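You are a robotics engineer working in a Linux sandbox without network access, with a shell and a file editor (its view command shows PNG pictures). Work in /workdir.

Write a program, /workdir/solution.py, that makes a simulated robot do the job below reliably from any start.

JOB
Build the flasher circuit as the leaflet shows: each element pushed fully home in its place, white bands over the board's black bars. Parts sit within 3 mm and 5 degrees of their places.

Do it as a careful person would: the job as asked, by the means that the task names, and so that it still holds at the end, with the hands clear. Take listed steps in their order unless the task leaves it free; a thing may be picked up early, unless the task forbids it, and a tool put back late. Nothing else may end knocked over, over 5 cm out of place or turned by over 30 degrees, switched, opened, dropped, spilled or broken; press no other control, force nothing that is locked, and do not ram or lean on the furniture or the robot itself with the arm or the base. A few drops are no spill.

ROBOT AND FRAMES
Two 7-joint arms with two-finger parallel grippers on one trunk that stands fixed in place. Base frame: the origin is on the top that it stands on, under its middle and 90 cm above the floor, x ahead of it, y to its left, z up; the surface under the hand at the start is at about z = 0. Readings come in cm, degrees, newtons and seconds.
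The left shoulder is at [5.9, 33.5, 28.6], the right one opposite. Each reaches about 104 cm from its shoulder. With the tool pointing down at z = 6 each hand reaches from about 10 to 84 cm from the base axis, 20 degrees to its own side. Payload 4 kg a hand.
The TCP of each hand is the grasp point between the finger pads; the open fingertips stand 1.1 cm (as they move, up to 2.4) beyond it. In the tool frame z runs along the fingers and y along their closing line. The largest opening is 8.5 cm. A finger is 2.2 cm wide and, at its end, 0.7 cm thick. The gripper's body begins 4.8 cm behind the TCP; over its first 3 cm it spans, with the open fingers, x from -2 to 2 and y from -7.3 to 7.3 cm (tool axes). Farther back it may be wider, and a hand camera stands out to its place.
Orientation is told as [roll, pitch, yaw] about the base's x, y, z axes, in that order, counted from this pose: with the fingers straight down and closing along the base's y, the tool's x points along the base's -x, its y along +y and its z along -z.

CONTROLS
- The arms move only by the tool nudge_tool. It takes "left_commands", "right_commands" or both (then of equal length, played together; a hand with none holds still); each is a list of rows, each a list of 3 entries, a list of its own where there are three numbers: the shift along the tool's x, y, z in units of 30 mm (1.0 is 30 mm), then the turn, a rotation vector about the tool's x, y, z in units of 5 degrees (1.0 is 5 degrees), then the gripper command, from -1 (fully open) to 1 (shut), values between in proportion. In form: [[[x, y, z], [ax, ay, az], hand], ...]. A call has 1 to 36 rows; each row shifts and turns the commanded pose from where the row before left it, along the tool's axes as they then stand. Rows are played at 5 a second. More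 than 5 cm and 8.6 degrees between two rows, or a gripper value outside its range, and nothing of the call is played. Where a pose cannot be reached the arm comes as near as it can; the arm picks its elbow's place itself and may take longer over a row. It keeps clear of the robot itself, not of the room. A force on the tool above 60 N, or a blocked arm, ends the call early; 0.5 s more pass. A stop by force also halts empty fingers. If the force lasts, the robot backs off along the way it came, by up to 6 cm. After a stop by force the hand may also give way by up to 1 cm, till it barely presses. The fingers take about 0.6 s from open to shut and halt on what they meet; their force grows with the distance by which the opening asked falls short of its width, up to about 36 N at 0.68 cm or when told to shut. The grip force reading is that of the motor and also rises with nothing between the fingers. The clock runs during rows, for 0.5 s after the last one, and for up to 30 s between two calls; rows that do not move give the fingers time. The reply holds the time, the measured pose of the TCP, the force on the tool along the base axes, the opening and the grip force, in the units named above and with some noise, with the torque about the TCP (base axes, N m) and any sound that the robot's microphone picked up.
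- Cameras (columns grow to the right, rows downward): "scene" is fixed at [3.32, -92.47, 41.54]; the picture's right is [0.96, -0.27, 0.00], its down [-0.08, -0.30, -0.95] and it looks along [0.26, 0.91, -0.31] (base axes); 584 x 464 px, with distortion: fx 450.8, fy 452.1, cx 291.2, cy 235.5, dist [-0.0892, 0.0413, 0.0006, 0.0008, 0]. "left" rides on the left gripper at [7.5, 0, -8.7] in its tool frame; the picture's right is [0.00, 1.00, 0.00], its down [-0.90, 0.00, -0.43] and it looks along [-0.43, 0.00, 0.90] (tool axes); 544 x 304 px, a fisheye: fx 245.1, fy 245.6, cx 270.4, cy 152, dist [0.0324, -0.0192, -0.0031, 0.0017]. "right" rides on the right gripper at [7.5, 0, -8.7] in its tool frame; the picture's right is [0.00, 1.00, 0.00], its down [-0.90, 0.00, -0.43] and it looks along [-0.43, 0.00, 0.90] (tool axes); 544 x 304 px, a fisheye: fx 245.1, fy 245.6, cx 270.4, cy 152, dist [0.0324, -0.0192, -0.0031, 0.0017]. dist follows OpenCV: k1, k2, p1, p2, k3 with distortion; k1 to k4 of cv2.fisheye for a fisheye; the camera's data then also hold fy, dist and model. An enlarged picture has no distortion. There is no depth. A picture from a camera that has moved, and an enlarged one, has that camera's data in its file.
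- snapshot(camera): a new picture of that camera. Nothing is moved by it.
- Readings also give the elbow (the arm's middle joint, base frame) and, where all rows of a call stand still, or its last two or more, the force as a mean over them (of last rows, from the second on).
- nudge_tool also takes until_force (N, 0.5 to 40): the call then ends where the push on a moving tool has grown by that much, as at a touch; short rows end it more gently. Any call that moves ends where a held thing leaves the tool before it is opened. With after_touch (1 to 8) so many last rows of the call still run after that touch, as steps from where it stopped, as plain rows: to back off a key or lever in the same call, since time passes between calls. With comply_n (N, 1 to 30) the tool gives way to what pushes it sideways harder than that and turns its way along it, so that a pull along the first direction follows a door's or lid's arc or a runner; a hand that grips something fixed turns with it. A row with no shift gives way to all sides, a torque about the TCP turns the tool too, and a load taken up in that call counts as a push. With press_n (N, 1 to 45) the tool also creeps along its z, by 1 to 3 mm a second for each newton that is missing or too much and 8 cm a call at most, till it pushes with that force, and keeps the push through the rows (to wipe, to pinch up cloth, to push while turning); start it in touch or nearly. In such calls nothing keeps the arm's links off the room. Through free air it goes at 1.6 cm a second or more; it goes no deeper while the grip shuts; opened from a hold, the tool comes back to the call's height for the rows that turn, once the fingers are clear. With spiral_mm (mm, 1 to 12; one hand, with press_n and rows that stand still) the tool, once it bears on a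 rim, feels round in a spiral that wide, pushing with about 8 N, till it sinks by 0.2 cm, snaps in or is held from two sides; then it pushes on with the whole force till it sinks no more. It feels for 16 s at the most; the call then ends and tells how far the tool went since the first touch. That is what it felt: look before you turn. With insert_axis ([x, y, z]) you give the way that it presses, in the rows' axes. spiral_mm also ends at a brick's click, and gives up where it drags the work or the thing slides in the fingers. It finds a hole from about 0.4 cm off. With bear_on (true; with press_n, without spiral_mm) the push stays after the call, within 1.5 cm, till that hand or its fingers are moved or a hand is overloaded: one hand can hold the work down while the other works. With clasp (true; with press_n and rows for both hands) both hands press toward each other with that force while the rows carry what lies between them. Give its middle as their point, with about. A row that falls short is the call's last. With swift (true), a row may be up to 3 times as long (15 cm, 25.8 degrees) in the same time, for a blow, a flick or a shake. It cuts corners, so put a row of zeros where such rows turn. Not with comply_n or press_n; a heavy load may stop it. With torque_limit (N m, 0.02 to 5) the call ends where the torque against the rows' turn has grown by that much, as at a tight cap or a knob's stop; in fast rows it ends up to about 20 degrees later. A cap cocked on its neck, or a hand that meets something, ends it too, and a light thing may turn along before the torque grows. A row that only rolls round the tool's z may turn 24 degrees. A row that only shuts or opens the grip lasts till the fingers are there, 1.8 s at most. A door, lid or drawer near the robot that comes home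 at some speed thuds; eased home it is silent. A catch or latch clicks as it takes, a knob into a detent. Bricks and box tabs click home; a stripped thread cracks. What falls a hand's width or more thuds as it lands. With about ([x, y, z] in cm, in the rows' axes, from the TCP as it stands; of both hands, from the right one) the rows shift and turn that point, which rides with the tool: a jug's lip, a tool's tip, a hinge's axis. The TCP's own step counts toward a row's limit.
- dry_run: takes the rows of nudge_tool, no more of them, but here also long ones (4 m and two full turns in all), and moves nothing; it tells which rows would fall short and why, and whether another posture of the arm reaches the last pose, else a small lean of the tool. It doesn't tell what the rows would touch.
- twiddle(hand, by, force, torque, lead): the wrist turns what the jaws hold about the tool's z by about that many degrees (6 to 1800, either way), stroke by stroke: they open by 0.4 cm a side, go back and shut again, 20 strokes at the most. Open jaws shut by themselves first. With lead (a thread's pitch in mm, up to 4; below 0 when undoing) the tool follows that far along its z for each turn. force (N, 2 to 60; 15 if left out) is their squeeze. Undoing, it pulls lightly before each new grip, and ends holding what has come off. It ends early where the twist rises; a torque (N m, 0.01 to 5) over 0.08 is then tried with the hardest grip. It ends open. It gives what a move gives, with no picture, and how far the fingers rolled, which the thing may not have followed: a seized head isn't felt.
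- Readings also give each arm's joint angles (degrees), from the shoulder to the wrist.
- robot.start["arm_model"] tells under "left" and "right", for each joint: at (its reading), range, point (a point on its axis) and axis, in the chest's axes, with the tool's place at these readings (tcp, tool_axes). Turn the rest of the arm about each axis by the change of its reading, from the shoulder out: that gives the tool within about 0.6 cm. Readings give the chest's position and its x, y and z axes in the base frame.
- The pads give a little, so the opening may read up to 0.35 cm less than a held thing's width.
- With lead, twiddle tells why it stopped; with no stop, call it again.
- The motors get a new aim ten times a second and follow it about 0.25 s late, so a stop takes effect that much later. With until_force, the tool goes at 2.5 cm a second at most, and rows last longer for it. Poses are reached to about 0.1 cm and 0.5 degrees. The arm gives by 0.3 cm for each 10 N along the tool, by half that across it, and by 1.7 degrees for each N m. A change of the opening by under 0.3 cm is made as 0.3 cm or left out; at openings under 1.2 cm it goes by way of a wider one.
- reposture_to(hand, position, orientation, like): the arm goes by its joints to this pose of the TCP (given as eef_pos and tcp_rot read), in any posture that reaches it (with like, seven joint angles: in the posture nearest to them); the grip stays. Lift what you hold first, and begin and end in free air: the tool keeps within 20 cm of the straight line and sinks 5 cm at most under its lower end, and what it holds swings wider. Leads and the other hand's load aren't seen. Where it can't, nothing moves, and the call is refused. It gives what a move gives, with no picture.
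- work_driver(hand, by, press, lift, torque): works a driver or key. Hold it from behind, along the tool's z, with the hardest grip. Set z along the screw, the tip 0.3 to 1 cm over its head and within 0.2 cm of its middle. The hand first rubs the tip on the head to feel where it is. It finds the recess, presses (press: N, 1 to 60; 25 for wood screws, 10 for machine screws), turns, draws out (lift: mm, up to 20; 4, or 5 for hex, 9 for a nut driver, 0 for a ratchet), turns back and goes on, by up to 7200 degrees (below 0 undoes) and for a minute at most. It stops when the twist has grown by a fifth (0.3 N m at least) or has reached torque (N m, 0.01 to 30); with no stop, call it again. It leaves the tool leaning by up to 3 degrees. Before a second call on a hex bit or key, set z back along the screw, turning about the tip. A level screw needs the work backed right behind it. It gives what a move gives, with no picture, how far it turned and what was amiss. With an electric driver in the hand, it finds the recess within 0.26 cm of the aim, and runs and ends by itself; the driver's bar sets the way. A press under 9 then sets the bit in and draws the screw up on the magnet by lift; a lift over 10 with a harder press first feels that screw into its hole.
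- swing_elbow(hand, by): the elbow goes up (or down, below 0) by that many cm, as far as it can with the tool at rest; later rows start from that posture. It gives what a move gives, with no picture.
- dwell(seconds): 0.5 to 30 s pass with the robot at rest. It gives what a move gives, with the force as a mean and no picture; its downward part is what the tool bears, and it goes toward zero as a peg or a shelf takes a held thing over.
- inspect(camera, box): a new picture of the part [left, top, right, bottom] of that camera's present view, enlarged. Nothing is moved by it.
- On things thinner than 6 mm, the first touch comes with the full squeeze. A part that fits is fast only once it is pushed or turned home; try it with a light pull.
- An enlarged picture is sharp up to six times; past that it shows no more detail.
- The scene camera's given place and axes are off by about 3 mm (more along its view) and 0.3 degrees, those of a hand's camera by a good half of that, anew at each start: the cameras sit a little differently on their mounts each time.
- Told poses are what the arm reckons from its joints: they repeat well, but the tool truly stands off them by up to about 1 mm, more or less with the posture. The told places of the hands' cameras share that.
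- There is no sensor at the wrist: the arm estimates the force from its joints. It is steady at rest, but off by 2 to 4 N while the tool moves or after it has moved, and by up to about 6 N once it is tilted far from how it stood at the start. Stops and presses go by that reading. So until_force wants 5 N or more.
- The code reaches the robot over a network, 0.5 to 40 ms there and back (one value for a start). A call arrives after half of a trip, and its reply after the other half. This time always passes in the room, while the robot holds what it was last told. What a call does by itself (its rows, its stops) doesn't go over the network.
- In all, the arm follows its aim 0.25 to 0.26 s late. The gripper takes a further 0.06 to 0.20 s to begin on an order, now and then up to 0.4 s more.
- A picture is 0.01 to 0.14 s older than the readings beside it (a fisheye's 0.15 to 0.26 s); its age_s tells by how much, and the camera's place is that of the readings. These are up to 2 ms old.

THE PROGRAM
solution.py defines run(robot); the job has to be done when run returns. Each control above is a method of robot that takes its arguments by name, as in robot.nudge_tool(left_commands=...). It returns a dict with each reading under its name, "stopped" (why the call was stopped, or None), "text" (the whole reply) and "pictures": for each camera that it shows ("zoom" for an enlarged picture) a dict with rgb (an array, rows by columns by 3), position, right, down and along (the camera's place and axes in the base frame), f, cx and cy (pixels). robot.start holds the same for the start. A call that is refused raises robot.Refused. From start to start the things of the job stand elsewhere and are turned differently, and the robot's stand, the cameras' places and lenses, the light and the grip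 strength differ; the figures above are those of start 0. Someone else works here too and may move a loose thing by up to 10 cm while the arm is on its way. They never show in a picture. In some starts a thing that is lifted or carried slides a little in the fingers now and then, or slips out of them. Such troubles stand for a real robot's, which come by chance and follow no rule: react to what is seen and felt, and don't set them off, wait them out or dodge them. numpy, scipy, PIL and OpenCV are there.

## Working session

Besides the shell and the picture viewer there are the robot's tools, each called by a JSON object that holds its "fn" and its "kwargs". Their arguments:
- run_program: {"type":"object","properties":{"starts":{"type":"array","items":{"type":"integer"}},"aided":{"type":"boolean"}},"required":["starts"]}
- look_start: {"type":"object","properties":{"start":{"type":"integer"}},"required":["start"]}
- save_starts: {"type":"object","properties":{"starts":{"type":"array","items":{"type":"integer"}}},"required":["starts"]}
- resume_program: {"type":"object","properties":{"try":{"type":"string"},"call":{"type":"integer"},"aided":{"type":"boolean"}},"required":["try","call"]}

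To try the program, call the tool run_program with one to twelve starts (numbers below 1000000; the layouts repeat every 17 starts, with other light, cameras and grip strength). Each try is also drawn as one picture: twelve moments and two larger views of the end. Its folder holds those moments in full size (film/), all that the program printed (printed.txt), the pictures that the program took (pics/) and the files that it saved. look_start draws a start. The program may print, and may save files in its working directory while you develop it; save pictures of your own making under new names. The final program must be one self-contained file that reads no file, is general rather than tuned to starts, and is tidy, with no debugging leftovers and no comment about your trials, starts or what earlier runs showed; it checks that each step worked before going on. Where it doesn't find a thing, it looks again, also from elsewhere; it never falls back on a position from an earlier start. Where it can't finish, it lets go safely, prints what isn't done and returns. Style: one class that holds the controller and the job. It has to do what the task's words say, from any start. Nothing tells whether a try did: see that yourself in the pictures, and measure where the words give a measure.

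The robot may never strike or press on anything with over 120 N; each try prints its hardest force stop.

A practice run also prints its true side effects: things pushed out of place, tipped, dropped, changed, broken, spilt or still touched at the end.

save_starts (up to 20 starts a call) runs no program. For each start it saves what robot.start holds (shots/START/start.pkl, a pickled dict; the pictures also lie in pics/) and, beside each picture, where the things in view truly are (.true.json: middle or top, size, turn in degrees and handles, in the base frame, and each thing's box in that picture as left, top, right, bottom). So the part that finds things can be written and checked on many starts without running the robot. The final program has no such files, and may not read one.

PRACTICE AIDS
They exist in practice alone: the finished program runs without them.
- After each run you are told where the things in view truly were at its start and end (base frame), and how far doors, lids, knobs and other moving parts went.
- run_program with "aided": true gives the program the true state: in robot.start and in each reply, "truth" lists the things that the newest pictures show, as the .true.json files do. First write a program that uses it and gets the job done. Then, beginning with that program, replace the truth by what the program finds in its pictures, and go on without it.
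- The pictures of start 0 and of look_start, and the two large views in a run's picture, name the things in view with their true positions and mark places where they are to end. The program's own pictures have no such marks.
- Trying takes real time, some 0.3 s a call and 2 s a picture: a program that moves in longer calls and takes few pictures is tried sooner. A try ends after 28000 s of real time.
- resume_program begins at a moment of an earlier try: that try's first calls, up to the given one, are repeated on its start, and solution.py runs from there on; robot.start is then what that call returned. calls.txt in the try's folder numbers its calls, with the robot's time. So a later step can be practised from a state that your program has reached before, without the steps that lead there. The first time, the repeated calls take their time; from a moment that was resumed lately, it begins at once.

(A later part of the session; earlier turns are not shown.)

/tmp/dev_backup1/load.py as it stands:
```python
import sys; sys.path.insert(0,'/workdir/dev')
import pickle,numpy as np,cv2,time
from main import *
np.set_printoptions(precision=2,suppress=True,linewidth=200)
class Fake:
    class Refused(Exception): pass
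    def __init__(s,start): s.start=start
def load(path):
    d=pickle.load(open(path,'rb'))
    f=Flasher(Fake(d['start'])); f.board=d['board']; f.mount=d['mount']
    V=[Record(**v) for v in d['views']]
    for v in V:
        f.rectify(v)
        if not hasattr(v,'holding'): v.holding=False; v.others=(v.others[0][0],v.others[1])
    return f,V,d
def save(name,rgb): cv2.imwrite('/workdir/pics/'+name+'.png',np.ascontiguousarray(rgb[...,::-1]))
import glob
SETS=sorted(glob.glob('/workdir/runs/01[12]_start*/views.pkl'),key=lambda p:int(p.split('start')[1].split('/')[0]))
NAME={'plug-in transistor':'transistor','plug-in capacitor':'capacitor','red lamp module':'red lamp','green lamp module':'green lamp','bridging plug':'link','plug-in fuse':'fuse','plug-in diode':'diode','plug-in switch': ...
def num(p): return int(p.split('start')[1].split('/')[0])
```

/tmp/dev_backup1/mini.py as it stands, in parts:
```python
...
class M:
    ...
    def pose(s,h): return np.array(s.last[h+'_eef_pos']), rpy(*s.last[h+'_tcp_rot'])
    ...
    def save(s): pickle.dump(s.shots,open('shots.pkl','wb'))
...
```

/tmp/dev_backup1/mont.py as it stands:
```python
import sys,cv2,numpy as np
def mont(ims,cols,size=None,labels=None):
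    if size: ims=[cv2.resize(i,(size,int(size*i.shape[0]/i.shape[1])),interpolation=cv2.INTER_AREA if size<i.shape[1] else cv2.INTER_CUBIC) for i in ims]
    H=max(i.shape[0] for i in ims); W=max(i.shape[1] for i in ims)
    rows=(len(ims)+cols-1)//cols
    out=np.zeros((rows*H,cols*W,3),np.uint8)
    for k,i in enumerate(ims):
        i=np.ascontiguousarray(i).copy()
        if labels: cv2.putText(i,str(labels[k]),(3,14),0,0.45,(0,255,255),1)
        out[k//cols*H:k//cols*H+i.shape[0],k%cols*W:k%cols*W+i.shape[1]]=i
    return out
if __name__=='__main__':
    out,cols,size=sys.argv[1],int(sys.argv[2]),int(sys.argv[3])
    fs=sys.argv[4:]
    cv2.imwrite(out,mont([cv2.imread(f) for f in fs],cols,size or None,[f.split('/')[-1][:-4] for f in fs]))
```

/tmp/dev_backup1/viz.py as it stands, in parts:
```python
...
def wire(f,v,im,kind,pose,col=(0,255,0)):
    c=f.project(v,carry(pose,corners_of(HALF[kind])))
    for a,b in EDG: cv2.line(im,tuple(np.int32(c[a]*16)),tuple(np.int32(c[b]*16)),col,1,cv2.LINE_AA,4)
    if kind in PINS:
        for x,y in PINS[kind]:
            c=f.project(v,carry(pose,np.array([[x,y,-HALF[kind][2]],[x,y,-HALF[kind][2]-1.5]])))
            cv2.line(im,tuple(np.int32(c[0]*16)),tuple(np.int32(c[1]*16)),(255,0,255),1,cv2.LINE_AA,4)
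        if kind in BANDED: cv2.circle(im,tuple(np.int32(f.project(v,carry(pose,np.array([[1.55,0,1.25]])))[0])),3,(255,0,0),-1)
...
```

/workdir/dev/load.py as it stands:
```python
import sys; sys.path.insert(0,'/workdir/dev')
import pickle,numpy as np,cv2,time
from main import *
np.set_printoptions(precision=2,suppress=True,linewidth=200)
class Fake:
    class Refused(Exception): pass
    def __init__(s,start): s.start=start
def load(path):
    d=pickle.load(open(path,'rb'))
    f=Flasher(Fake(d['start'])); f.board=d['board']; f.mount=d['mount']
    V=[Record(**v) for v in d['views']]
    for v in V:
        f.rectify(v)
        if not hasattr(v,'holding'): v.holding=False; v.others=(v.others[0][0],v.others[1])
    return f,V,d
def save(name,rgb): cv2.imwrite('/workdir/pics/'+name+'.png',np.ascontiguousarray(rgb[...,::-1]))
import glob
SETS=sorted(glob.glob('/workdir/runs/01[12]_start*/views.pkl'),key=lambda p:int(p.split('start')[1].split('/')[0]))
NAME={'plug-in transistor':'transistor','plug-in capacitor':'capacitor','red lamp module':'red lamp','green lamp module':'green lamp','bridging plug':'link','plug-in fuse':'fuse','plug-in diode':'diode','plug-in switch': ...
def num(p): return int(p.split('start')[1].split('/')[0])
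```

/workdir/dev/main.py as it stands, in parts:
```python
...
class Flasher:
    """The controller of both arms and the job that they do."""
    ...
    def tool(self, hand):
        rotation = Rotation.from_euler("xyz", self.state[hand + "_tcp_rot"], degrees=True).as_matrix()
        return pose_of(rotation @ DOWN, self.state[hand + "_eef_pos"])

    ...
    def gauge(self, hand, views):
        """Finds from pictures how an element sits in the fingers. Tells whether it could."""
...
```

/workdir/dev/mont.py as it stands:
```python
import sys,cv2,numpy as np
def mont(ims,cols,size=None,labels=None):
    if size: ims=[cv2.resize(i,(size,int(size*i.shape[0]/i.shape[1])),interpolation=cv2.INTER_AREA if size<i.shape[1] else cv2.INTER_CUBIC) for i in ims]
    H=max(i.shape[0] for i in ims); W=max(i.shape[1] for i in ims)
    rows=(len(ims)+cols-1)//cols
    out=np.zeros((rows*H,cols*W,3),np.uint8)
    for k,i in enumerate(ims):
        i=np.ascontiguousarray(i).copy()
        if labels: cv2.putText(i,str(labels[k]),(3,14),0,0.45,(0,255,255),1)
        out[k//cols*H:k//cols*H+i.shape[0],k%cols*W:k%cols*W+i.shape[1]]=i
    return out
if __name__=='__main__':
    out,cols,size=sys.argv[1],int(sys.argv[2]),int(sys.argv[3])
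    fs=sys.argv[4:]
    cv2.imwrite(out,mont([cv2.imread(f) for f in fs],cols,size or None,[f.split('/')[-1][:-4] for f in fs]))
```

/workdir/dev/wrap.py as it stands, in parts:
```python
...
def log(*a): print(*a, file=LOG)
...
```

{"fn": "run_program", "kwargs": {"starts": [36,44], "aided": true}}

```text
start 36: the program ran to its end; ended at 3883 s after 2090 calls; force stops 0; side effects: none; picture: runs/013_start36/film.png
truly, at the start (base frame, cm): plug-in transistor middle [44.5, 27.1, 2.0], turned 15.0 degrees; plug-in transistor middle [55.1, -36.1, 2.0], turned -82.0 degrees; plug-in capacitor middle [31.4, 27.6, 0.9], turned 21.0 degrees; plug-in capacitor middle [17.0, -15.5, 0.9], turned 61.0 degrees; yellow resistor middle [49.7, 8.4, 0.9], turned -1.0 degrees; yellow resistor middle [9.1, -15.6, 0.9], turned 20.0 degrees; blue resistor middle [13.7, 27.1, 0.9], turned -121.0 degrees; blue resistor middle [18.6, -31.6, 0.9], turned 140.0 degrees; red lamp module middle [58.2, 21.3, 0.9], turned 125.0 degrees; green lamp module middle [49.1, -5.3, 0.9], turned 103.0 degrees; bridging plug middle [17.8, -2.7, 0.9], turned -32.0 degrees; bridging plug middle [48.8, -11.4, 0.9], turned 86.0 degrees; bridging plug middle [11.0, 7.6, 0.9], turned -136.0 degrees; plug-in fuse middle [20.7, 7.5, 0.9], turned 115.0 degrees; plug-in diode middle [51.4, -27.0, 0.9], turned -45.0 degrees; plug-in switch middle [37.9, 27.7, 0.9], turned 129.0 degrees
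truly, at the end (base frame, cm): plug-in transistor middle [29.7, 1.5, 3.0], turned -90.0 degrees; plug-in transistor middle [29.7, -18.7, 3.0], turned -90.0 degrees; plug-in capacitor middle [33.9, -15.6, 3.1], turned 90.0 degrees; plug-in capacitor middle [33.9, -3.6, 3.0], turned -90.0 degrees; yellow resistor middle [36.7, -19.7, 3.1], turned 0.0 degrees; yellow resistor middle [36.7, 0.5, 3.0], turned -180.0 degrees; blue resistor middle [41.1, -7.4, 3.0], turned 0.0 degrees; blue resistor middle [41.1, -11.8, 3.0], turned -180.0 degrees; red lamp module middle [41.1, 0.5, 3.3], turned -180.0 degrees; green lamp module middle [41.1, -19.7, 3.3], turned -180.0 degrees; bridging plug middle [30.5, -11.8, 2.7], turned 0.0 degrees; bridging plug middle [25.9, 4.3, 2.7], turned 90.0 degrees; bridging plug middle [30.5, -7.4, 2.7], turned -180.0 degrees; plug-in fuse middle [32.2, 6.7, 3.0], turned -180.0 degrees; plug-in diode middle [36.7, 6.7, 3.0], turned 0.0 degrees; plug-in switch middle [41.1, 6.7, 3.0], turned -180.0 degrees
solution.py:1810: RuntimeWarning: invalid value encountered in arccos
  s.say('plan', part.pose[:3, 3], p and '%s %s cost %.1f open %.1f lean %.0f' % (p.hand, p.use, p.cost, p.opening, np.degrees(np.arccos(-p.tool[2, 2]))))
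solution.py:1810: RuntimeWarning: invalid value encountered in arccos
  s.say('plan', part.pose[:3, 3], p and '%s %s cost %.1f open %.1f lean %.0f' % (p.hand, p.use, p.cost, p.opening, np.degrees(np.arccos(-p.tool[2, 2]))))

start 44: the program ran to its end; ended at 5601 s after 3073 calls; force stops 0; side effects: none; picture: runs/013_start44/film.png
truly, at the start (base frame, cm): plug-in transistor middle [12.0, 14.9, 2.0], turned 34.0 degrees; plug-in transistor middle [49.5, -26.9, 2.0], turned 84.0 degrees; plug-in capacitor middle [49.8, 37.8, 0.9], turned -101.0 degrees; plug-in capacitor middle [4.7, -14.5, 0.9], turned -22.0 degrees; yellow resistor middle [8.7, 23.5, 0.9], turned -115.0 degrees; yellow resistor middle [40.5, -17.1, 2.5], turned 0.0 degrees; blue resistor middle [42.0, 40.3, 0.9], turned -74.0 degrees; blue resistor middle [12.2, -14.5, 0.9], turned -71.0 degrees; red lamp module middle [14.2, -1.5, 0.9], turned -72.0 degrees; green lamp module middle [28.1, -22.3, 2.8], turned 0.0 degrees; bridging plug middle [21.9, -17.1, 2.2], turned 0.0 degrees; bridging plug middle [11.5, -22.6, 0.9], turned -72.0 degrees; bridging plug middle [9.9, 8.3, 0.9], turned -2.0 degrees; plug-in fuse middle [33.9, 37.6, 0.9], turned 76.0 degrees; plug-in diode middle [15.1, -8.3, 0.9], turned -95.0 degrees; plug-in switch middle [44.6, 9.9, 0.9], turned 65.0 degrees
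truly, at the end (base frame, cm): plug-in transistor middle [24.7, -8.7, 3.0], turned -90.0 degrees; plug-in transistor middle [24.7, 11.5, 3.0], turned -90.0 degrees; plug-in capacitor middle [28.9, -5.6, 3.1], turned 90.0 degrees; plug-in capacitor middle [28.9, 6.4, 3.0], turned -90.0 degrees; yellow resistor middle [31.7, -9.7, 3.0], turned 0.0 degrees; yellow resistor middle [31.7, 10.5, 3.0], turned 0.0 degrees; blue resistor middle [36.1, -1.8, 3.0], turned 0.0 degrees; blue resistor middle [36.1, 2.6, 3.0], turned -180.0 degrees; red lamp module middle [23.7, 40.6, 0.9], turned -180.0 degrees; green lamp module middle [36.1, -9.6, 3.3], turned -180.0 degrees; bridging plug middle [25.5, 2.6, 2.7], turned -180.0 degrees; bridging plug middle [20.9, 15.8, 3.8], turned -90.0 degrees; bridging plug middle [25.5, -1.8, 2.7], turned 0.0 degrees; plug-in fuse middle [27.3, 16.7, 3.0], turned -180.0 degrees; plug-in diode middle [31.7, 16.7, 3.0], turned 0.0 degrees; plug-in switch middle [36.1, 16.7, 3.0], turned 0.0 degrees
solution.py:1810: RuntimeWarning: invalid value encountered in arccos
  s.say('plan', part.pose[:3, 3], p and '%s %s cost %.1f open %.1f lean %.0f' % (p.hand, p.use, p.cost, p.opening, np.degrees(np.arccos(-p.tool[2, 2]))))
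Not done: the red lamp at (6.4, 7.0) on the board.
Not done: the link at (-8.8, 10.8) on the board.
```

```bash
cd /workdir/runs; grep '^@' 013_start36/log.txt | cut -c1-190 | head -90
```

```text
@ 68 t98 recognise None 16 []
@ 68 t98 survey True 16 [34.69 -6.44] {'left': array([ 0.24, -0.01, -0.13,  0.  ,  0.  ,  0.  , -0.  ]), 'right': array([ 0.02,  0.11,  0.2 , -0.  ,  0.  ,  0.  ,  0.  ])}
@ 68 t98 FILL 0 transistor cpu 20
@ 68 t98 plan [44.65 27.12  2.75] left plug cost 0.2 open 5.0 lean 0
@ 73 t121 refresh True 73 transistor m 1.28 top 0.69 turn 0.80 level 1 err [ 0.13 -0.02  0.  ] tilt 0/0
@ 73 t121 plan [44.63 27.08  2.75] left plug cost 0.0 open 5.0 lean 0
@ 79 t130 grab True 3.6
@ 81 t134 gauge True 1 m 1.14 top 0.48 turn 1.27 moved [-0.25 -0.04  0.1 ] [0.1 1.4 0.1] err [ 0.2  -0.04 -0.08] tilt 1/0
@ 81 t134 socket [ 0.15 -0.05 -0.  ]
@ 90 t148 plug_in True True
@ 91 t148 judge home m 1.36 h -0.02 turn 1.32 err [0.   0.07 0.  ] tilt 0/0
@ 91 t148 FILL 1 transistor cpu 20
@ 98 t163 travel failed left [44. 30. 42.]
@ 105 t174 travel failed left [38. 24. 42.]
@ 112 t188 travel failed left [36. 29. 36.]
@ 120 t204 travel failed left [44. 30. 42.]
@ 127 t215 travel failed left [38. 24. 42.]
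@ 134 t229 travel failed left [36. 29. 36.]
@ 134 t229 plan [ 55.01 -35.97   2.75] right plug cost 0.1 open 5.0 lean 0
@ 141 t243 travel failed left [44. 30. 42.]
@ 148 t253 travel failed left [38. 24. 42.]
@ 155 t268 travel failed left [36. 29. 36.]
@ 163 t285 travel failed left [44. 30. 42.]
@ 170 t296 travel failed left [38. 24. 42.]
@ 177 t309 travel failed left [36. 29. 36.]
@ 182 t314 refresh True 182 transistor m 1.18 top 0.70 turn 0.79 level 1 err [-0.08  0.1  -0.  ] tilt 0/0
@ 182 t314 plan [ 55.02 -36.     2.75] right plug cost 0.0 open 5.0 lean nan
@ 188 t323 grab True 3.6
@ 190 t326 gauge True 1 m 1.10 top 0.52 turn 1.24 moved [-0.02 -0.03  0.12] [-0.  -0.8 -0.1] err [-0.15  0.02 -0.17] tilt 1/1
@ 190 t326 socket [-0.06 -0.02 -0.  ]
@ 200 t341 plug_in True True
@ 201 t341 judge home m 0.93 h 0.04 turn 1.14 err [-0.03  0.07  0.  ] tilt 0/0
@ 201 t341 FILL 2 capacitor cpu 23
@ 208 t354 travel failed left [44. 30. 42.]
@ 215 t365 travel failed left [38. 24. 42.]
@ 222 t380 travel failed left [36. 29. 36.]
@ 230 t399 travel failed left [44. 30. 42.]
@ 237 t411 travel failed left [38. 24. 42.]
@ 244 t425 travel failed left [36. 29. 36.]
@ 251 t437 travel failed right [ 44. -30.  42.]
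@ 258 t448 travel failed right [ 38. -24.  42.]
@ 265 t460 travel failed right [ 36. -29.  36.]
@ 273 t477 travel failed right [ 44. -30.  42.]
@ 280 t487 travel failed right [ 38. -24.  42.]
@ 287 t499 travel failed right [ 36. -29.  36.]
@ 287 t499 plan [31.71 27.13  0.85] left pass cost 1.2 open 5.0 lean 0
@ 294 t511 travel failed right [ 44. -30.  42.]
@ 301 t524 travel failed right [ 38. -24.  42.]
@ 308 t537 travel failed right [ 36. -29.  36.]
@ 316 t552 travel failed right [ 44. -30.  42.]
@ 323 t562 travel failed right [ 38. -24.  42.]
@ 330 t576 travel failed right [ 36. -29.  36.]
@ 337 t587 travel failed left [24.97 22.38 14.58]
@ 344 t600 travel failed left [39.89 28.15 14.58]
@ 344 t600 travel failed left [22.23 26.68 10.58]
@ 351 t610 travel failed left [39.02 33.17 10.58]
@ 353 t614 travel failed left [28.82 34.59 11.58]
@ 360 t625 travel failed left [31.71 27.13 10.58]
@ 360 t625 FILL 2 capacitor cpu 26
@ 367 t639 travel failed left [44. 30. 42.]
@ 374 t652 travel failed left [38. 24. 42.]
@ 381 t666 travel failed left [36. 29. 36.]
@ 389 t685 travel failed left [44. 30. 42.]
@ 396 t696 travel failed left [38. 24. 42.]
@ 403 t710 travel failed left [36. 29. 36.]
@ 410 t723 travel failed right [ 44. -30.  42.]
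@ 417 t733 travel failed right [ 38. -24.  42.]
@ 424 t746 travel failed right [ 36. -29.  36.]
@ 432 t762 travel failed right [ 44. -30.  42.]
@ 439 t772 travel failed right [ 38. -24.  42.]
@ 446 t784 travel failed right [ 36. -29.  36.]
@ 446 t784 plan [ 17.39 -15.71   0.85] left pass cost 1.1 open 5.0 lean 0
@ 453 t797 travel failed right [ 44. -30.  42.]
@ 460 t808 travel failed right [ 38. -24.  42.]
@ 467 t822 travel failed right [ 36. -29.  36.]
@ 475 t837 travel failed right [ 44. -30.  42.]
@ 482 t848 travel failed right [ 38. -24.  42.]
@ 489 t862 travel failed right [ 36. -29.  36.]
@ 497 t877 travel failed left [24.32 -9.23 10.58]
@ 503 t887 travel failed left [19.44 -7.72 14.58]
@ 510 t897 travel failed left [ 24.43 -19.52  11.58]
@ 510 t897 travel failed left [ 15.74 -25.05  10.58]
@ 510 t897 travel failed left [ 11.82 -21.79  14.58]
@ 517 t909 travel failed left [ 17.39 -15.71  10.58]
@ 517 t909 FILL 2 capacitor cpu 28
@ 527 t930 travel failed right [ 44. -30.  42.]
@ 534 t942 travel failed right [ 38. -24.  42.]
@ 541 t955 travel failed right [ 36. -29.  36.]
@ 549 t972 travel failed right [ 44. -30.  42.]
@ 556 t983 travel failed right [ 38. -24.  42.]
```

View /workdir/runs/013_start36/film.png

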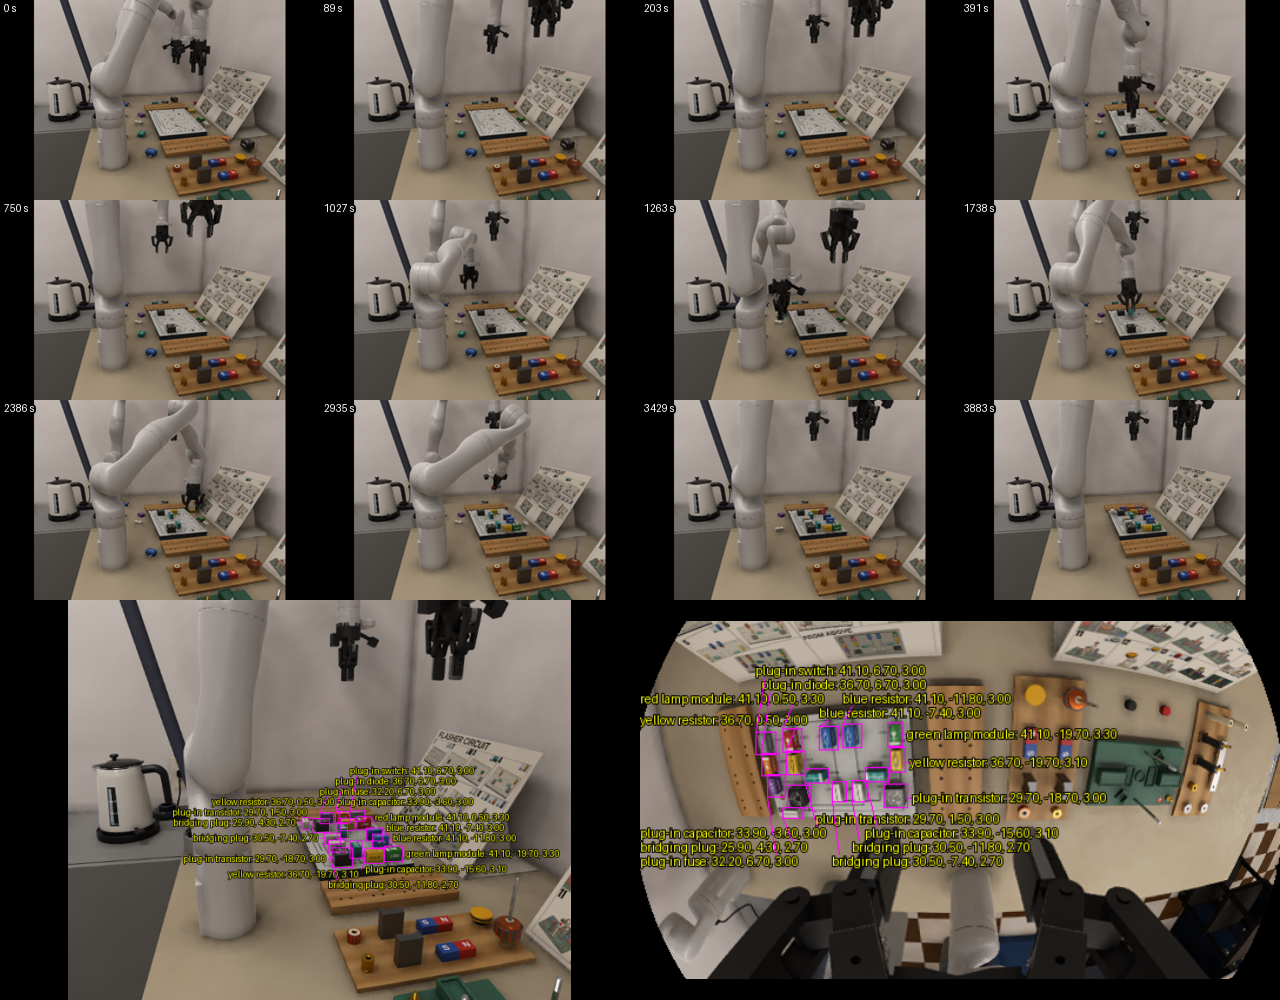

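```bash
cd /workdir/runs; awk '/^  # 7[4-9] |^  # 8[0-9] |^  # 9[0-9] /' 013_start36/log.txt | cut -c1-260; grep -c 'travel failed' 013_start*/log.txt
```

```text
  # 74 nud l 1  t122.1 [44.64, 27.06, 12.58] [0.0, 0.1, 106.2] F [-0.2, 1.5, 0.0] gap 5.04 [ 15  25   9 113  -6  43  71] 
  # 75 nud l 3  t123.2 [44.59, 27.03, 8.61] [0.0, 0.1, 104.8] F [-0.8, 0.4, 0.7] gap 5.04 [ 15  30   9 115  -8  36  74] 
  # 76 nud l 8 {'until_force': 8.0} t125.3 [44.59, 27.01, 4.55] [0.0, 0.1, 104.9] F [0.1, -0.3, -0.5] gap 5.04 [ 14  35   7 117  -9  29  75] 
  # 77 nud l 1  t126.9 [44.61, 27.0, 4.59] [0.0, 0.1, 104.9] F [0.1, -0.2, 0.0] gap 3.6 [ 14  35   7 117  -9  29  75] 
  # 78 nud l 5 {'until_force': 30} t128.6 [44.67, 26.96, 7.63] [-0.1, 0.1, 104.9] F [0.3, -0.2, -1.0] gap 3.6 [ 14  31   8 116  -8  34  74] 
  # 79 nud l 3  t129.8 [44.67, 26.98, 12.66] [-0.1, 0.1, 104.9] F [0.6, -1.0, 0.5] gap 3.6 [ 15  25   9 113  -6  43  72] 
  # 80 nud l 16  t133.5 [31.6, 1.5, 11.81] [-0.1, 0.1, 0.0] F [0.1, 0.6, 0.3] gap 3.6 [ 37  29 -19 110  13  43 116] 
  # 81 inspect {'camera': 'left', 'box': [193, 75, 349, 231]}
  # 82 nud l 2  t134.6 [29.45, 1.49, 10.19] [-0.4, -1.3, -0.5] F [0.2, 0.9, 0.9] gap 3.6 [ 40  29 -18 114  16  38 112] 
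  # 83 nud l 6 {'until_force': 8.0} t136.3 [29.5, 1.48, 7.82] [-0.4, -1.3, -0.5] F [0.4, 0.1, 0.5] gap 3.6 [ 42  32 -17 115  18  34 110] 
  # 84 nud l 2  t137.3 [29.5, 1.54, 7.78] [0.1, -1.4, 0.0] F [0.1, 0.3, 0.2] gap 3.6 [ 42  32 -16 115  18  34 109] 
  # 85 nud l 8 {'until_force': 8.0} t139.4 [29.43, 1.51, 6.58] [-0.1, -1.3, 0.0] F [-1.1, 0.6, 7.1] gap 3.6 [ 42  33 -16 116  18  32 108] 
  # 86 nud l 11 {'until_force': 38.0} t142.1 [29.51, 1.5, 5.35] [-0.1, -1.9, 0.0] F [-3.7, 4.8, 39.2] gap 3.6 [ 44  35 -15 117  20  30 107] heard: snap
  # 87 nud l 1  t143.9 [29.5, 1.52, 5.33] [-0.1, -1.9, -0.1] F [0.1, -0.9, 1.1] gap 4.2 [ 44  35 -15 117  20  30 107] 
  # 88 nud l 4  t145.2 [29.48, 1.55, 7.16] [0.0, -1.5, -0.1] F [-0.5, -1.0, 0.5] gap 4.2 [ 42  33 -17 116  19  33 108] 
  # 89 nud l 1  t146.4 [29.48, 1.54, 7.16] [0.0, -1.5, -0.1] F [-0.6, -0.8, 0.5] gap 6.0 [ 42  33 -17 116  19  33 108] 
  # 90 nud l 3  t147.5 [29.56, 1.53, 11.66] [0.0, -1.5, -0.1] F [0.7, -0.5, -0.4] gap 6.0 [ 39  28 -20 113  16  41 111] 
  # 91 inspect {'camera': 'left', 'box': [212, 87, 330, 205]}
  # 92 nud l 27  t153.5 [44.23, 29.88, 40.3] [-0.3, -0.3, 180.0] F [0.8, -0.6, -0.1] gap 6.0 [24 10 24 79 -4 93  0] 
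  # 93 nud l 4  t154.8 [44.22, 29.9, 40.28] [-0.3, -0.4, 179.9] F [-0.4, 0.1, -1.4] gap 6.0 [24 10 24 79 -4 93  0] 
  # 94 nud l 8  t157.0 [44.19, 29.95, 40.3] [0.0, -0.7, -180.0] F [-0.5, -0.2, 1.4] gap 6.0 [26 10 27 78 -5 93  1] 
  # 95 nud l 5  t158.5 [44.29, 29.94, 40.29] [-0.1, -0.8, -180.0] F [-1.1, -0.2, 0.6] gap 6.0 [26 10 27 78 -5 93  1] 
  # 96 nud l 6  t160.2 [44.2, 29.89, 40.31] [-0.2, -0.6, -179.8] F [0.7, 0.1, 1.4] gap 6.0 [25 10 26 78 -4 93  0] 
  # 97 nud l 5  t161.8 [44.2, 29.95, 40.26] [-0.2, -0.7, -179.8] F [0.9, 0.4, -0.6] gap 6.0 [25 10 26 78 -4 93  0] 
  # 98 nud l 5  t163.3 [44.24, 29.97, 40.27] [-0.2, -0.6, -179.9] F [-0.1, 0.4, 1.3] gap 6.0 [25 10 25 79 -4 93  0] 
  # 99 nud l 5  t164.8 [38.24, 23.96, 40.29] [-0.2, -0.6, -179.7] F [1.3, 1.1, -0.3] gap 6.0 [ 34   3  19  86  -1  92 -14] 
013_start36/log.txt:144
013_start44/log.txt:407
```

```bash
cd /workdir/runs; grep '^@' 013_start36/log.txt | grep -v 'travel failed\|plan\|FILL\|grab True\|hand_over True\|plug_in True True' | cut -d' ' -f2,4- | cut -c1-150 | sed 's/  */ /g' | tail -n +10 | head -100
```

```text
201 judge home m 0.93 h 0.04 turn 1.14 err [-0.03 0.07 0. ] tilt 0/0
678 refresh True 678 capacitor m 0.97 top 0.94 turn 0.00 level 1 err [ 0.01 0.04 -0.05] tilt 90/90
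726 hand_over False
769 let_go 0.0 [ 17.1 -10.19 9.94]
785 recognise [16.44 -9.98 1. ] 16 [('capacitor', array([ 14.33, -12.23, 0.85]), 0.89), ('yellow resistor', array([ 9.17, -16.26, 0.85]), 0.83)
791 refresh True 791 capacitor m 0.88 top 0.71 turn 0.75 level 1 err [-0. 0.08 -0.05] tilt 90/90
806 gauge True 2 m 0.88 top 0.61 turn 2.30 moved [ 0.13 -0.07 -0.18] [-2.7 0.2 -0.2] err [0.04 0.05 0.2 ] tilt 48/45
815 gauge True 1 m 0.89 top 0.41 turn 0.01 moved [ 0.4 -0.02 0.32] [ 0. -25.1 0. ] err [-0.04 0.05 -0.07] tilt 25/2
815 socket [-0.06 -0.01 -0. ]
817 gauge True 1 m 0.93 top 0.49 turn 0.91 moved [-0.15 -0.02 -0.2 ] [ -0. -16.4 -0.3] err [-0.09 -0.3 0.07] tilt 16/25
817 socket [-0.03 0.07 -0. ]
825 gauge True 1 m 0.95 top 0.61 turn 2.11 moved [ 0.08 0.02 -0.06] [0. 0. 0.3] err [-0.01 -0.37 0.08] tilt 0/42
825 socket [-0.08 0.09 -0. ]
832 plug_in False False
866 let_go 1.68 [48.79 29.56 4.84]
875 recognise [50.14 29.3 1. ] 16 [('red lamp', array([58.6 , 21.47, 0.85]), 0.95), ('switch', array([38.55, 28.16, 0.85]), 0.87), ('capacitor', 
875 put_down True
881 refresh True 881 capacitor m 0.94 top 0.80 turn 0.00 level 1 err [ 0.1 -0.06 -0.05] tilt 90/90
893 gauge True 2 m 0.87 top 0.79 turn 1.62 moved [-0. 0.01 0.21] [2.8 0.1 0. ] err [-0.02 -0.02 0.04] tilt 42/46
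902 gauge True 1 m 0.86 top 0.31 turn 0.48 moved [ 0.14 -0.09 0.18] [-0.2 24.6 -0.1] err [-0.04 0.37 -0.12] tilt 25/2
902 socket [-0.09 0.01 -0. ]
904 gauge True 1 m 0.90 top 0.29 turn 0.48 moved [-0.04 0.04 0.01] [-0.1 -0.7 0. ] err [-0.03 0.27 -0.2 ] tilt 0/25
904 socket [-0.06 -0.05 0. ]
913 gauge True 1 m 0.93 top 0.28 turn 0.48 moved [-0. -0.01 -0.05] [-0. -1.8 -0. ] err [-0.08 0.24 -0.24] tilt 2/24
913 socket [-0.08 -0.01 0. ]
922 gauge True 1 m 0.94 top 0.37 turn 0.48 moved [ 0.01 0.01 -0.1 ] [-0. -0.9 0. ] err [-0.08 0.28 -0.14] tilt 1/23
922 socket [-0.04 -0.02 0. ]
929 plug_in False False
932 let_go 1.68 [ 16.72 -12.12 3.64]
940 recognise [ 16.65 -13.45 1. ] 16 [('yellow resistor', array([ 9.13, -16.13, 0.85]), 0.85), ('capacitor', array([ 16.24, -12.08, 0.85]), 0.
940 put_down True
953 refresh True 953 capacitor m 0.97 top 0.76 turn 0.00 level 1 err [ 0.11 0.07 -0.05] tilt 90/90
967 gauge True 2 m 0.86 top 0.80 turn 1.70 moved [ 0.13 0.01 -0.1 ] [ -0.1 2.7 180. ] err [-0.1 0.07 0.06] tilt 43/45
976 gauge True 1 m 0.96 top 0.38 turn 0.23 moved [ 0.33 -0.04 -0.03] [ -0.1 -41.6 0.3] err [-0.05 -0.26 0.26] tilt 41/2
976 socket [-0.08 0.01 -0. ]
978 gauge True 1 m 0.96 top 0.62 turn 1.78 moved [ 0.04 -0.02 0.04] [ 0.2 -0. -0.1] err [-0.08 -0.31 0.05] tilt 1/43
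978 socket [-0.11 0.11 -0. ]
987 gauge True 1 m 0.97 top 0.62 turn 2.13 moved [ 0.05 -0.01 -0.08] [-0.1 -0. -0.2] err [-0.05 -0.33 0.14] tilt 0/42
987 socket [-0.13 0.11 -0. ]
996 gauge True 1 m 0.96 top 0.63 turn 2.20 moved [-0.02 0.03 0.01] [ 0.1 -0. -0. ] err [-0.06 -0.39 0.07] tilt 0/42
996 socket [-0.06 0.08 -0. ]
1003 plug_in False False
1006 let_go 1.68 [ 16.75 -12.41 3.73]
1014 recognise [ 17.07 -13.64 1. ] 16 [('capacitor', array([ 17.24, -12.96, 0.85]), 0.92), ('link', array([17.4 , -3.19, 0.85]), 0.8), ('yellow 
1014 put_down True
1022 refresh True 1022 capacitor m 0.98 top 0.73 turn 0.00 level 1 err [ 0.04 0.05 -0.05] tilt 90/90
1034 gauge True 2 m 0.89 top 0.65 turn 1.47 moved [ 0.06 -0.03 -0.06] [ 0.2 -4.2 179.9] err [-0.06 0.07 -0.05] tilt 42/45
1042 gauge True 1 m 0.87 top 0.52 turn 2.18 moved [ 0.09 0.09 -0.05] [ 0. -1.1 -0. ] err [-0.16 0.02 0.01] tilt 1/2
1042 socket [-0.12 0. -0. ]
1051 judge home m 0.95 h 0.18 turn 2.33 err [-0.01 0.07 0. ] tilt 0/0
1057 refresh True 1057 capacitor m 0.95 top 0.58 turn 1.54 level 1 err [ 0.04 0.14 -0.05] tilt 90/90
1072 hand_over False
1075 let_go 3.6 [16.7 15.56 2.8 ]
1086 recognise [16.7 16.68 1. ] 16 [('blue resistor', array([13.12, 27.57, 0.85]), 0.94), ('fuse', array([20.11, 7.27, 0.85]), 0.91), ('capacito
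1086 put_down True
1092 refresh True 1092 capacitor m 0.95 top 0.70 turn 0.00 level 1 err [-0.04 0.15 -0.05] tilt 90/90
1104 gauge True 2 m 0.90 top 0.81 turn 1.74 moved [-0.06 0.01 -0.12] [1.9 0.1 0.1] err [ 0.03 -0.09 0.07] tilt 47/45
1112 gauge True 1 m 0.88 top 0.50 turn 1.75 moved [ 0.03 -0.14 -0.19] [-0. 17.6 -0.1] err [ 0.04 -0.32 0.13] tilt 18/1
1112 socket [ 0.07 0.03 -0. ]
1121 gauge True 1 m 0.92 top 0.29 turn 0.60 moved [-0.04 -0.02 -0.01] [ 0.1 -1.7 -0. ] err [ 0.11 -0.28 0.02] tilt 1/17
1121 socket [ 0.11 0.02 -0. ]
1135 plug_in False False
1140 let_go 1.68 [ 16.69 -12.43 3.75]
1154 recognise [ 16.75 -13.46 1. ] 16 [('capacitor', array([ 16.69, -13.52, 0.85]), 0.91), ('yellow resistor', array([ 9.16, -16.12, 0.85]), 0
1154 put_down True
1160 refresh True 1160 capacitor m 0.97 top 0.75 turn 0.00 level 1 err [ 0.04 0.05 -0.05] tilt 90/90
1166 grab False 4.96
1178 recognise [ 16.84 -13.6 1. ] 16 [('capacitor', array([20.63, -8.38, 0.85]), 0.95), ('yellow resistor', array([ 9.18, -16.22, 0.85]), 0.8)
1178 refresh False 1172 capacitor m 0.97 top 0.75 turn 0.00 level 1 err [-3.86 -5.15 -0.05] tilt 90/90
1184 refresh True 1184 capacitor m 0.91 top 0.81 turn 0.00 level 1 err [ 0.06 0.05 -0.05] tilt 90/90
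1195 gauge True 2 m 0.81 top 0.66 turn 1.51 moved [ 0.06 0.01 -0.18] [ 0.1 -0.9 180. ] err [-0.11 0.09 0.1 ] tilt 44/45
1203 gauge True 1 m 0.83 top 0.55 turn 2.26 moved [ 0.08 -0.03 0.12] [-0. -1.3 0. ] err [-0.01 0.07 -0.15] tilt 1/0
1203 socket [-0.04 0.01 -0. ]
1214 judge home m 0.95 h 0.11 turn 2.33 err [-0.02 0.07 -0.1 ] tilt 0/0
1220 refresh True 1220 yellow resistor m 0.96 top 0.63 turn 1.00 level 1 err [ 0.07 0.06 -0.05] tilt 90/90
1235 gauge True 2 m 0.97 top 0.26 turn 1.00 moved [ 0.08 -0.07 -0.19] [2.6 0.1 0. ] err [0.04 0.04 0.24] tilt 48/45
1244 gauge True 1 m 0.87 top 0.25 turn 1.00 moved [0.16 0.09 0.08] [ 0. -0.9 -0.1] err [-0.17 0.1 0.11] tilt 1/2
1244 socket [-0.12 0.07 -0. ]
1256 judge home m 0.95 h -0.03 turn 1.00 err [0. 0.01 0. ] tilt 0/0
1264 refresh True 1264 yellow resistor m 0.88 top 0.84 turn 1.00 level 1 err [-0.02 0.07 -0.05] tilt 90/90
1275 gauge True 2 m 0.95 top 0.48 turn 1.00 moved [-0.03 0.01 -0.22] [ 2.2 -0.2 0.2] err [-0.09 -0.11 0.09] tilt 47/45
1283 plug_in False False
1283 let_go 0.0 [ 25.67 -18.29 12.54]
1293 recognise [ 24.95 -19.27 1. ] 16 [('blue resistor', array([ 18.91, -30.98, 0.85]), 0.98), ('yellow resistor', array([27.31, -6.42, 3.25]), 
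1301 refresh True 1301 yellow resistor m 0.97 top 0.31 turn 1.00 level 1 err [ 0.13 -0.01 -0.05] tilt 90/90
1312 gauge True 2 m 0.93 top 0.53 turn 1.00 moved [ 0.07 -0. 0.3 ] [3.9 0.2 0.1] err [-0.02 0.03 -0.04] tilt 41/44
1320 gauge True 1 m 0.82 top 0.28 turn 1.00 moved [-0. -0.05 -0.05] [-0.1 0.3 0.1] err [-0.06 -0.02 -0. ] tilt 0/2
1320 socket [-0.1 0.01 -0. ]
1329 judge home m 0.94 h 0.24 turn 1.00 err [-0.03 0.01 -0.1 ] tilt 0/0
1335 refresh True 1335 blue resistor m 0.89 top 0.86 turn 1.00 level 1 err [ 0.04 -0.03 -0.05] tilt 90/90
1348 hand_over False
1351 let_go 3.6 [ 16.75 -12.73 3.35]
1360 recognise [ 16.75 -12.05 1. ] 16 [('blue resistor', array([ 16.7 , -11.97, 0.85]), 0.82), ('link', array([17.37, -3.17, 0.95]), 0.76)]
1360 put_down True
1366 refresh True 1366 blue resistor m 0.98 top 0.54 turn 1.00 level 1 err [-0.12 0.04 -0.05] tilt 90/90
1378 gauge True 2 m 0.94 top 0.40 turn 1.00 moved [0.43 0.03 0.06] [-1.1 -0. 0.1] err [-0.03 -0.11 0.05] tilt 54/53
1387 gauge True 1 m 0.85 top 0.29 turn 1.00 moved [-0.11 -0. -0.3 ] [-0.1 -0.6 0.1] err [0.01 0.02 0.15] tilt 1/1
1387 socket [ 0.11 -0.06 -0. ]
1399 judge home m 0.94 h 0.22 turn 1.00 err [-0.01 0.06 0. ] tilt 0/0
1405 refresh True 1405 blue resistor m 0.90 top 0.66 turn 1.00 level 1 err [ 0.07 0.1 -0.05] tilt 90/90
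```

```bash
cd /workdir/dev; cat > redo.py <<'E'
from viz import *
import os,re
TRUE=NAME
def undump(path):
    d=pickle.load(open(path,'rb')); run=os.path.dirname(path)
    f=Flasher(Fake(pickle.load(open(run+'/start.pkl','rb')))); vars(f).update(d['self'])
    V=[]
    for v in d['views']:
        v=Record(**v); v.rgb=np.ascontiguousarray(cv2.imread('%s/pics/%03d_zoom.png'%(run,v.n))[...,::-1]); V.append(v)
    return f,V,d
def true_of(kind,pose,views):
    T=[e for v in views[-1:] for e in (v.truth or []) if TRUE.get(e['name'],e['name'])==kind]
    c=pose[:3,3]-pose[:3,2]*(0.5 if 'lamp' in kind else 0.75)
    return (min(T,key=lambda e:np.linalg.norm(c-e['centre'])),c) if T else (None,c)
E
cat > t10.py <<'E'
from redo import *
ims=[];L=[]
for r,n in [(36,n) for n in (81,815,902,976,1042,1112,1244,1320)]:
    f,V,d=undump('/workdir/runs/013_start%d/gauge_%04d.pkl'%(r,n)); h=d['hand']; p=f.held[h]
    im=V[0].rgb.copy(); ims.append(im.copy()); wire(f,V[0],im,p.kind,f.tool(h)@p.in_hand,(0,255,0)); f.gauge(h,V); wire(f,V[0],im,p.kind,f.tool(h)@p.in_hand,(255,0,0)); ims.append(im); L+=[n,n]
save('a',mont([i[60:,90:-90] for i in ims],6,270,L))
E
python3 t10.py
```

```text
[ WARN:0@0.354] global loadsave.cpp:275 findDecoder imread_('/workdir/runs/013_start36/pics/081_zoom.png'): can't open/read file: check file path/integrity
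Traceback (most recent call last):
  File "/workdir/dev/t10.py", line 4, in <module>
    f,V,d=undump('/workdir/runs/013_start%d/gauge_%04d.pkl'%(r,n)); h=d['hand']; p=f.held[h]
          ~~~~~~^^^^^^^^^^^^^^^^^^^^^^^^^^^^^^^^^^^^^^^^^^^^^^^^^^
  File "/workdir/dev/redo.py", line 9, in undump
    v=Record(**v); v.rgb=np.ascontiguousarray(cv2.imread('%s/pics/%03d_zoom.png'%(run,v.n))[...,::-1]); V.append(v)
                                              ~~~~~~~~~~~~~~~~~~~~~~~~~~~~~~~~~~~~~~~~~~~~~^^^^^^^^^^
TypeError: 'NoneType' object is not subscriptable
```

View /workdir/pics/a.png

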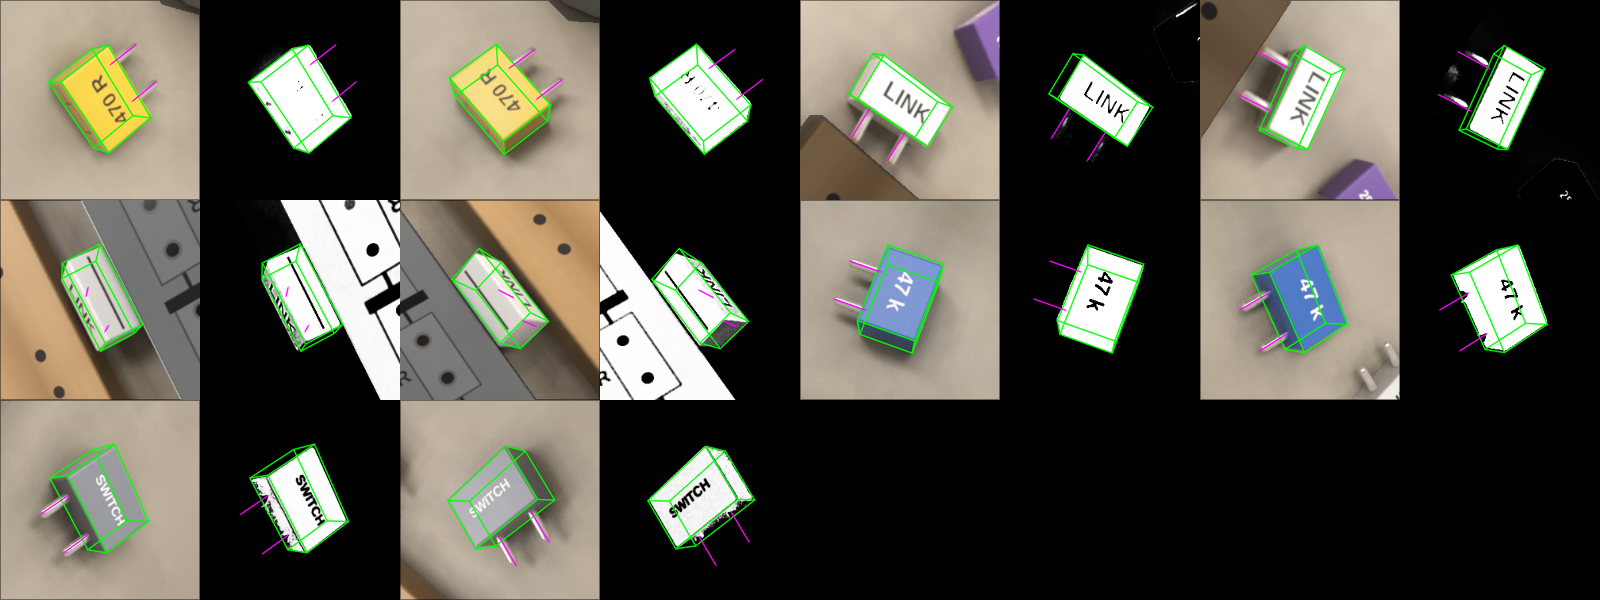

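```bash
cd /workdir/runs/013_start36; ls | grep -v pkl; ls pics | grep png | wc -l; ls pics | grep png | tr '\n' ' ' | cut -c1-900; echo; grep -c inspect log.txt; tail -3 calls.txt | cut -c1-200; du -sh .
```

```text
calls.txt
film
film.png
log.txt
pics
printed.txt
solution.py
256
000_left.png 000_right.png 000_scene.png 004_zoom.png 006_zoom.png 009_zoom.png 011_zoom.png 014_zoom.png 015_zoom.png 017_zoom.png 018_zoom.png 021_zoom.png 022_zoom.png 025_zoom.png 026_zoom.png 031_zoom.png 032_zoom.png 034_zoom.png 035_zoom.png 038_zoom.png 039_zoom.png 041_zoom.png 042_zoom.png 046_zoom.png 050_zoom.png 053_zoom.png 055_zoom.png 056_zoom.png 058_zoom.png 059_zoom.png 062_zoom.png 063_zoom.png 065_zoom.png 066_zoom.png 069_zoom.png 070_zoom.png 072_zoom.png 073_zoom.png 075_zoom.png 076_zoom.png 079_zoom.png 080_zoom.png 085_zoom.png 087_zoom.png 097_zoom.png 1000_zoom.png 1002_zoom.png 1004_zoom.png 1015_zoom.png 1017_zoom.png 1030_zoom.png 1031_zoom.png 1040_zoom.png 1042_zoom.png 1052_zoom.png 1061_zoom.png 1075_zoom.png 1077_zoom.png 1079_zoom.png 1085_zoom.png 1087_zoom.png 1099_zoom.png 109_zoom.png 1100_zoom.png 1108_zoom.png 1117_zoom.png 1121_zoom.png 1123_z

253
2088 3877.2 s nudge_tool
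2089 3877.2 s inspect
2090 3883.0 s nudge_tool
117M	.
```

```bash
cd /workdir/runs/013_start36; tail -2 log.txt | cut -c1-200; head -14 log.txt | cut -c1-200; head -12 calls.txt; grep -c pkl <(ls)
```

```text
  # 2090 nud l 26  t3883.0 [43.93, 30.02, 41.97] [0.0, 0.0, -180.0] F [0.7, 0.0, -1.4] gap 6.0 [33 10 36 76 -6 96  2] 
@ 2090 t3883 END cpu 92
  # 1 nud l 27  t6.0 [43.97, 30.0, 41.99] [0.1, 0.1, -180.0] F [0.0, 0.5, 0.6] gap 8.52 [10  9  7 76 -1 95 -3] 
  # 2 nud r 6  t7.7 [38.62, 0.02, 36.03] [0.0, 11.3, 0.2] F [0.0, 1.9, -0.8] gap 8.52 [ 27  30 -26  61   4  99 130] 
  # 3 inspect {'camera': 'right', 'box': [170, 0, 371, 201]}
  # 4 nud r 9  t10.2 [38.96, -9.45, 12.66] [0.2, 5.2, 0.1] F [-1.2, 2.2, 0.1] gap 8.52 [ 18  31 -22 105  10  51 136] 
  # 5 inspect {'camera': 'right', 'box': [165, 0, 375, 210]}
  # 6 nud r 15  t13.7 [34.3, -14.59, 12.37] [-0.2, 8.3, -90.0] F [-0.4, 2.9, 0.9] gap 8.52 [ 24  18  -3 126 -12  33  74] 
  # 7 inspect {'camera': 'right', 'box': [166, 0, 376, 210]}
  # 8 nud r 15  t17.3 [29.64, -9.45, 12.65] [0.0, 5.2, -180.0] F [-0.8, 1.4, -2.5] gap 8.52 [ 71  19  29 127  -9  34 -36] 
  # 9 inspect {'camera': 'right', 'box': [165, 0, 375, 210]}
  # 10 nud r 9  t19.6 [12.1, -10.45, 33.99] [-0.2, -4.7, -179.6] F [0.0, 1.4, -0.2] gap 8.52 [ 88 -10  16 110  -2  82 -72] 
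  # 11 inspect {'camera': 'right', 'box': [95, 0, 275, 180]}
  # 12 inspect {'camera': 'right', 'box': [265, 0, 445, 180]}
  # 13 nud r 7  t21.6 [17.1, -10.44, 30.98] [0.2, 24.6, -179.7] F [0.4, 3.7, 0.3] gap 8.52 [  90   -9   -3  120   25   73 -101] 
  # 14 inspect {'camera': 'right', 'box': [95, 0, 275, 180]}
1 6.0 s nudge_tool
2 7.7 s nudge_tool
3 7.7 s inspect
4 10.2 s nudge_tool
5 10.2 s inspect
6 13.7 s nudge_tool
7 13.7 s inspect
8 17.3 s nudge_tool
9 17.3 s inspect
10 19.6 s nudge_tool
11 19.7 s inspect
12 19.7 s inspect
169
```

```bash
cd /workdir/dev; python3 - <<'E'
s=open('redo.py').read()
s=s.replace("def undump(path):","""import functools
@functools.lru_cache(None)
def pics_of(run):
    calls=[int(l.split()[0]) for l in open(run+'/calls.txt') if 'inspect' in l]
    mine=[int(l.split()[1]) for l in open(run+'/log.txt') if ' inspect ' in l and 'REFUSED' not in l]
    files=sorted(glob.glob(run+'/pics/*_zoom.png'),key=lambda p:int(os.path.basename(p).split('_')[0]))
    return dict(zip(mine[::-1],files[::-1]))
def undump(path):""").replace("cv2.imread('%s/pics/%03d_zoom.png'%(run,v.n))","cv2.imread(pics_of(run)[v.n])")
open('redo.py','w').write(s)
E
python3 t10.py
```

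```text
(no output)
```

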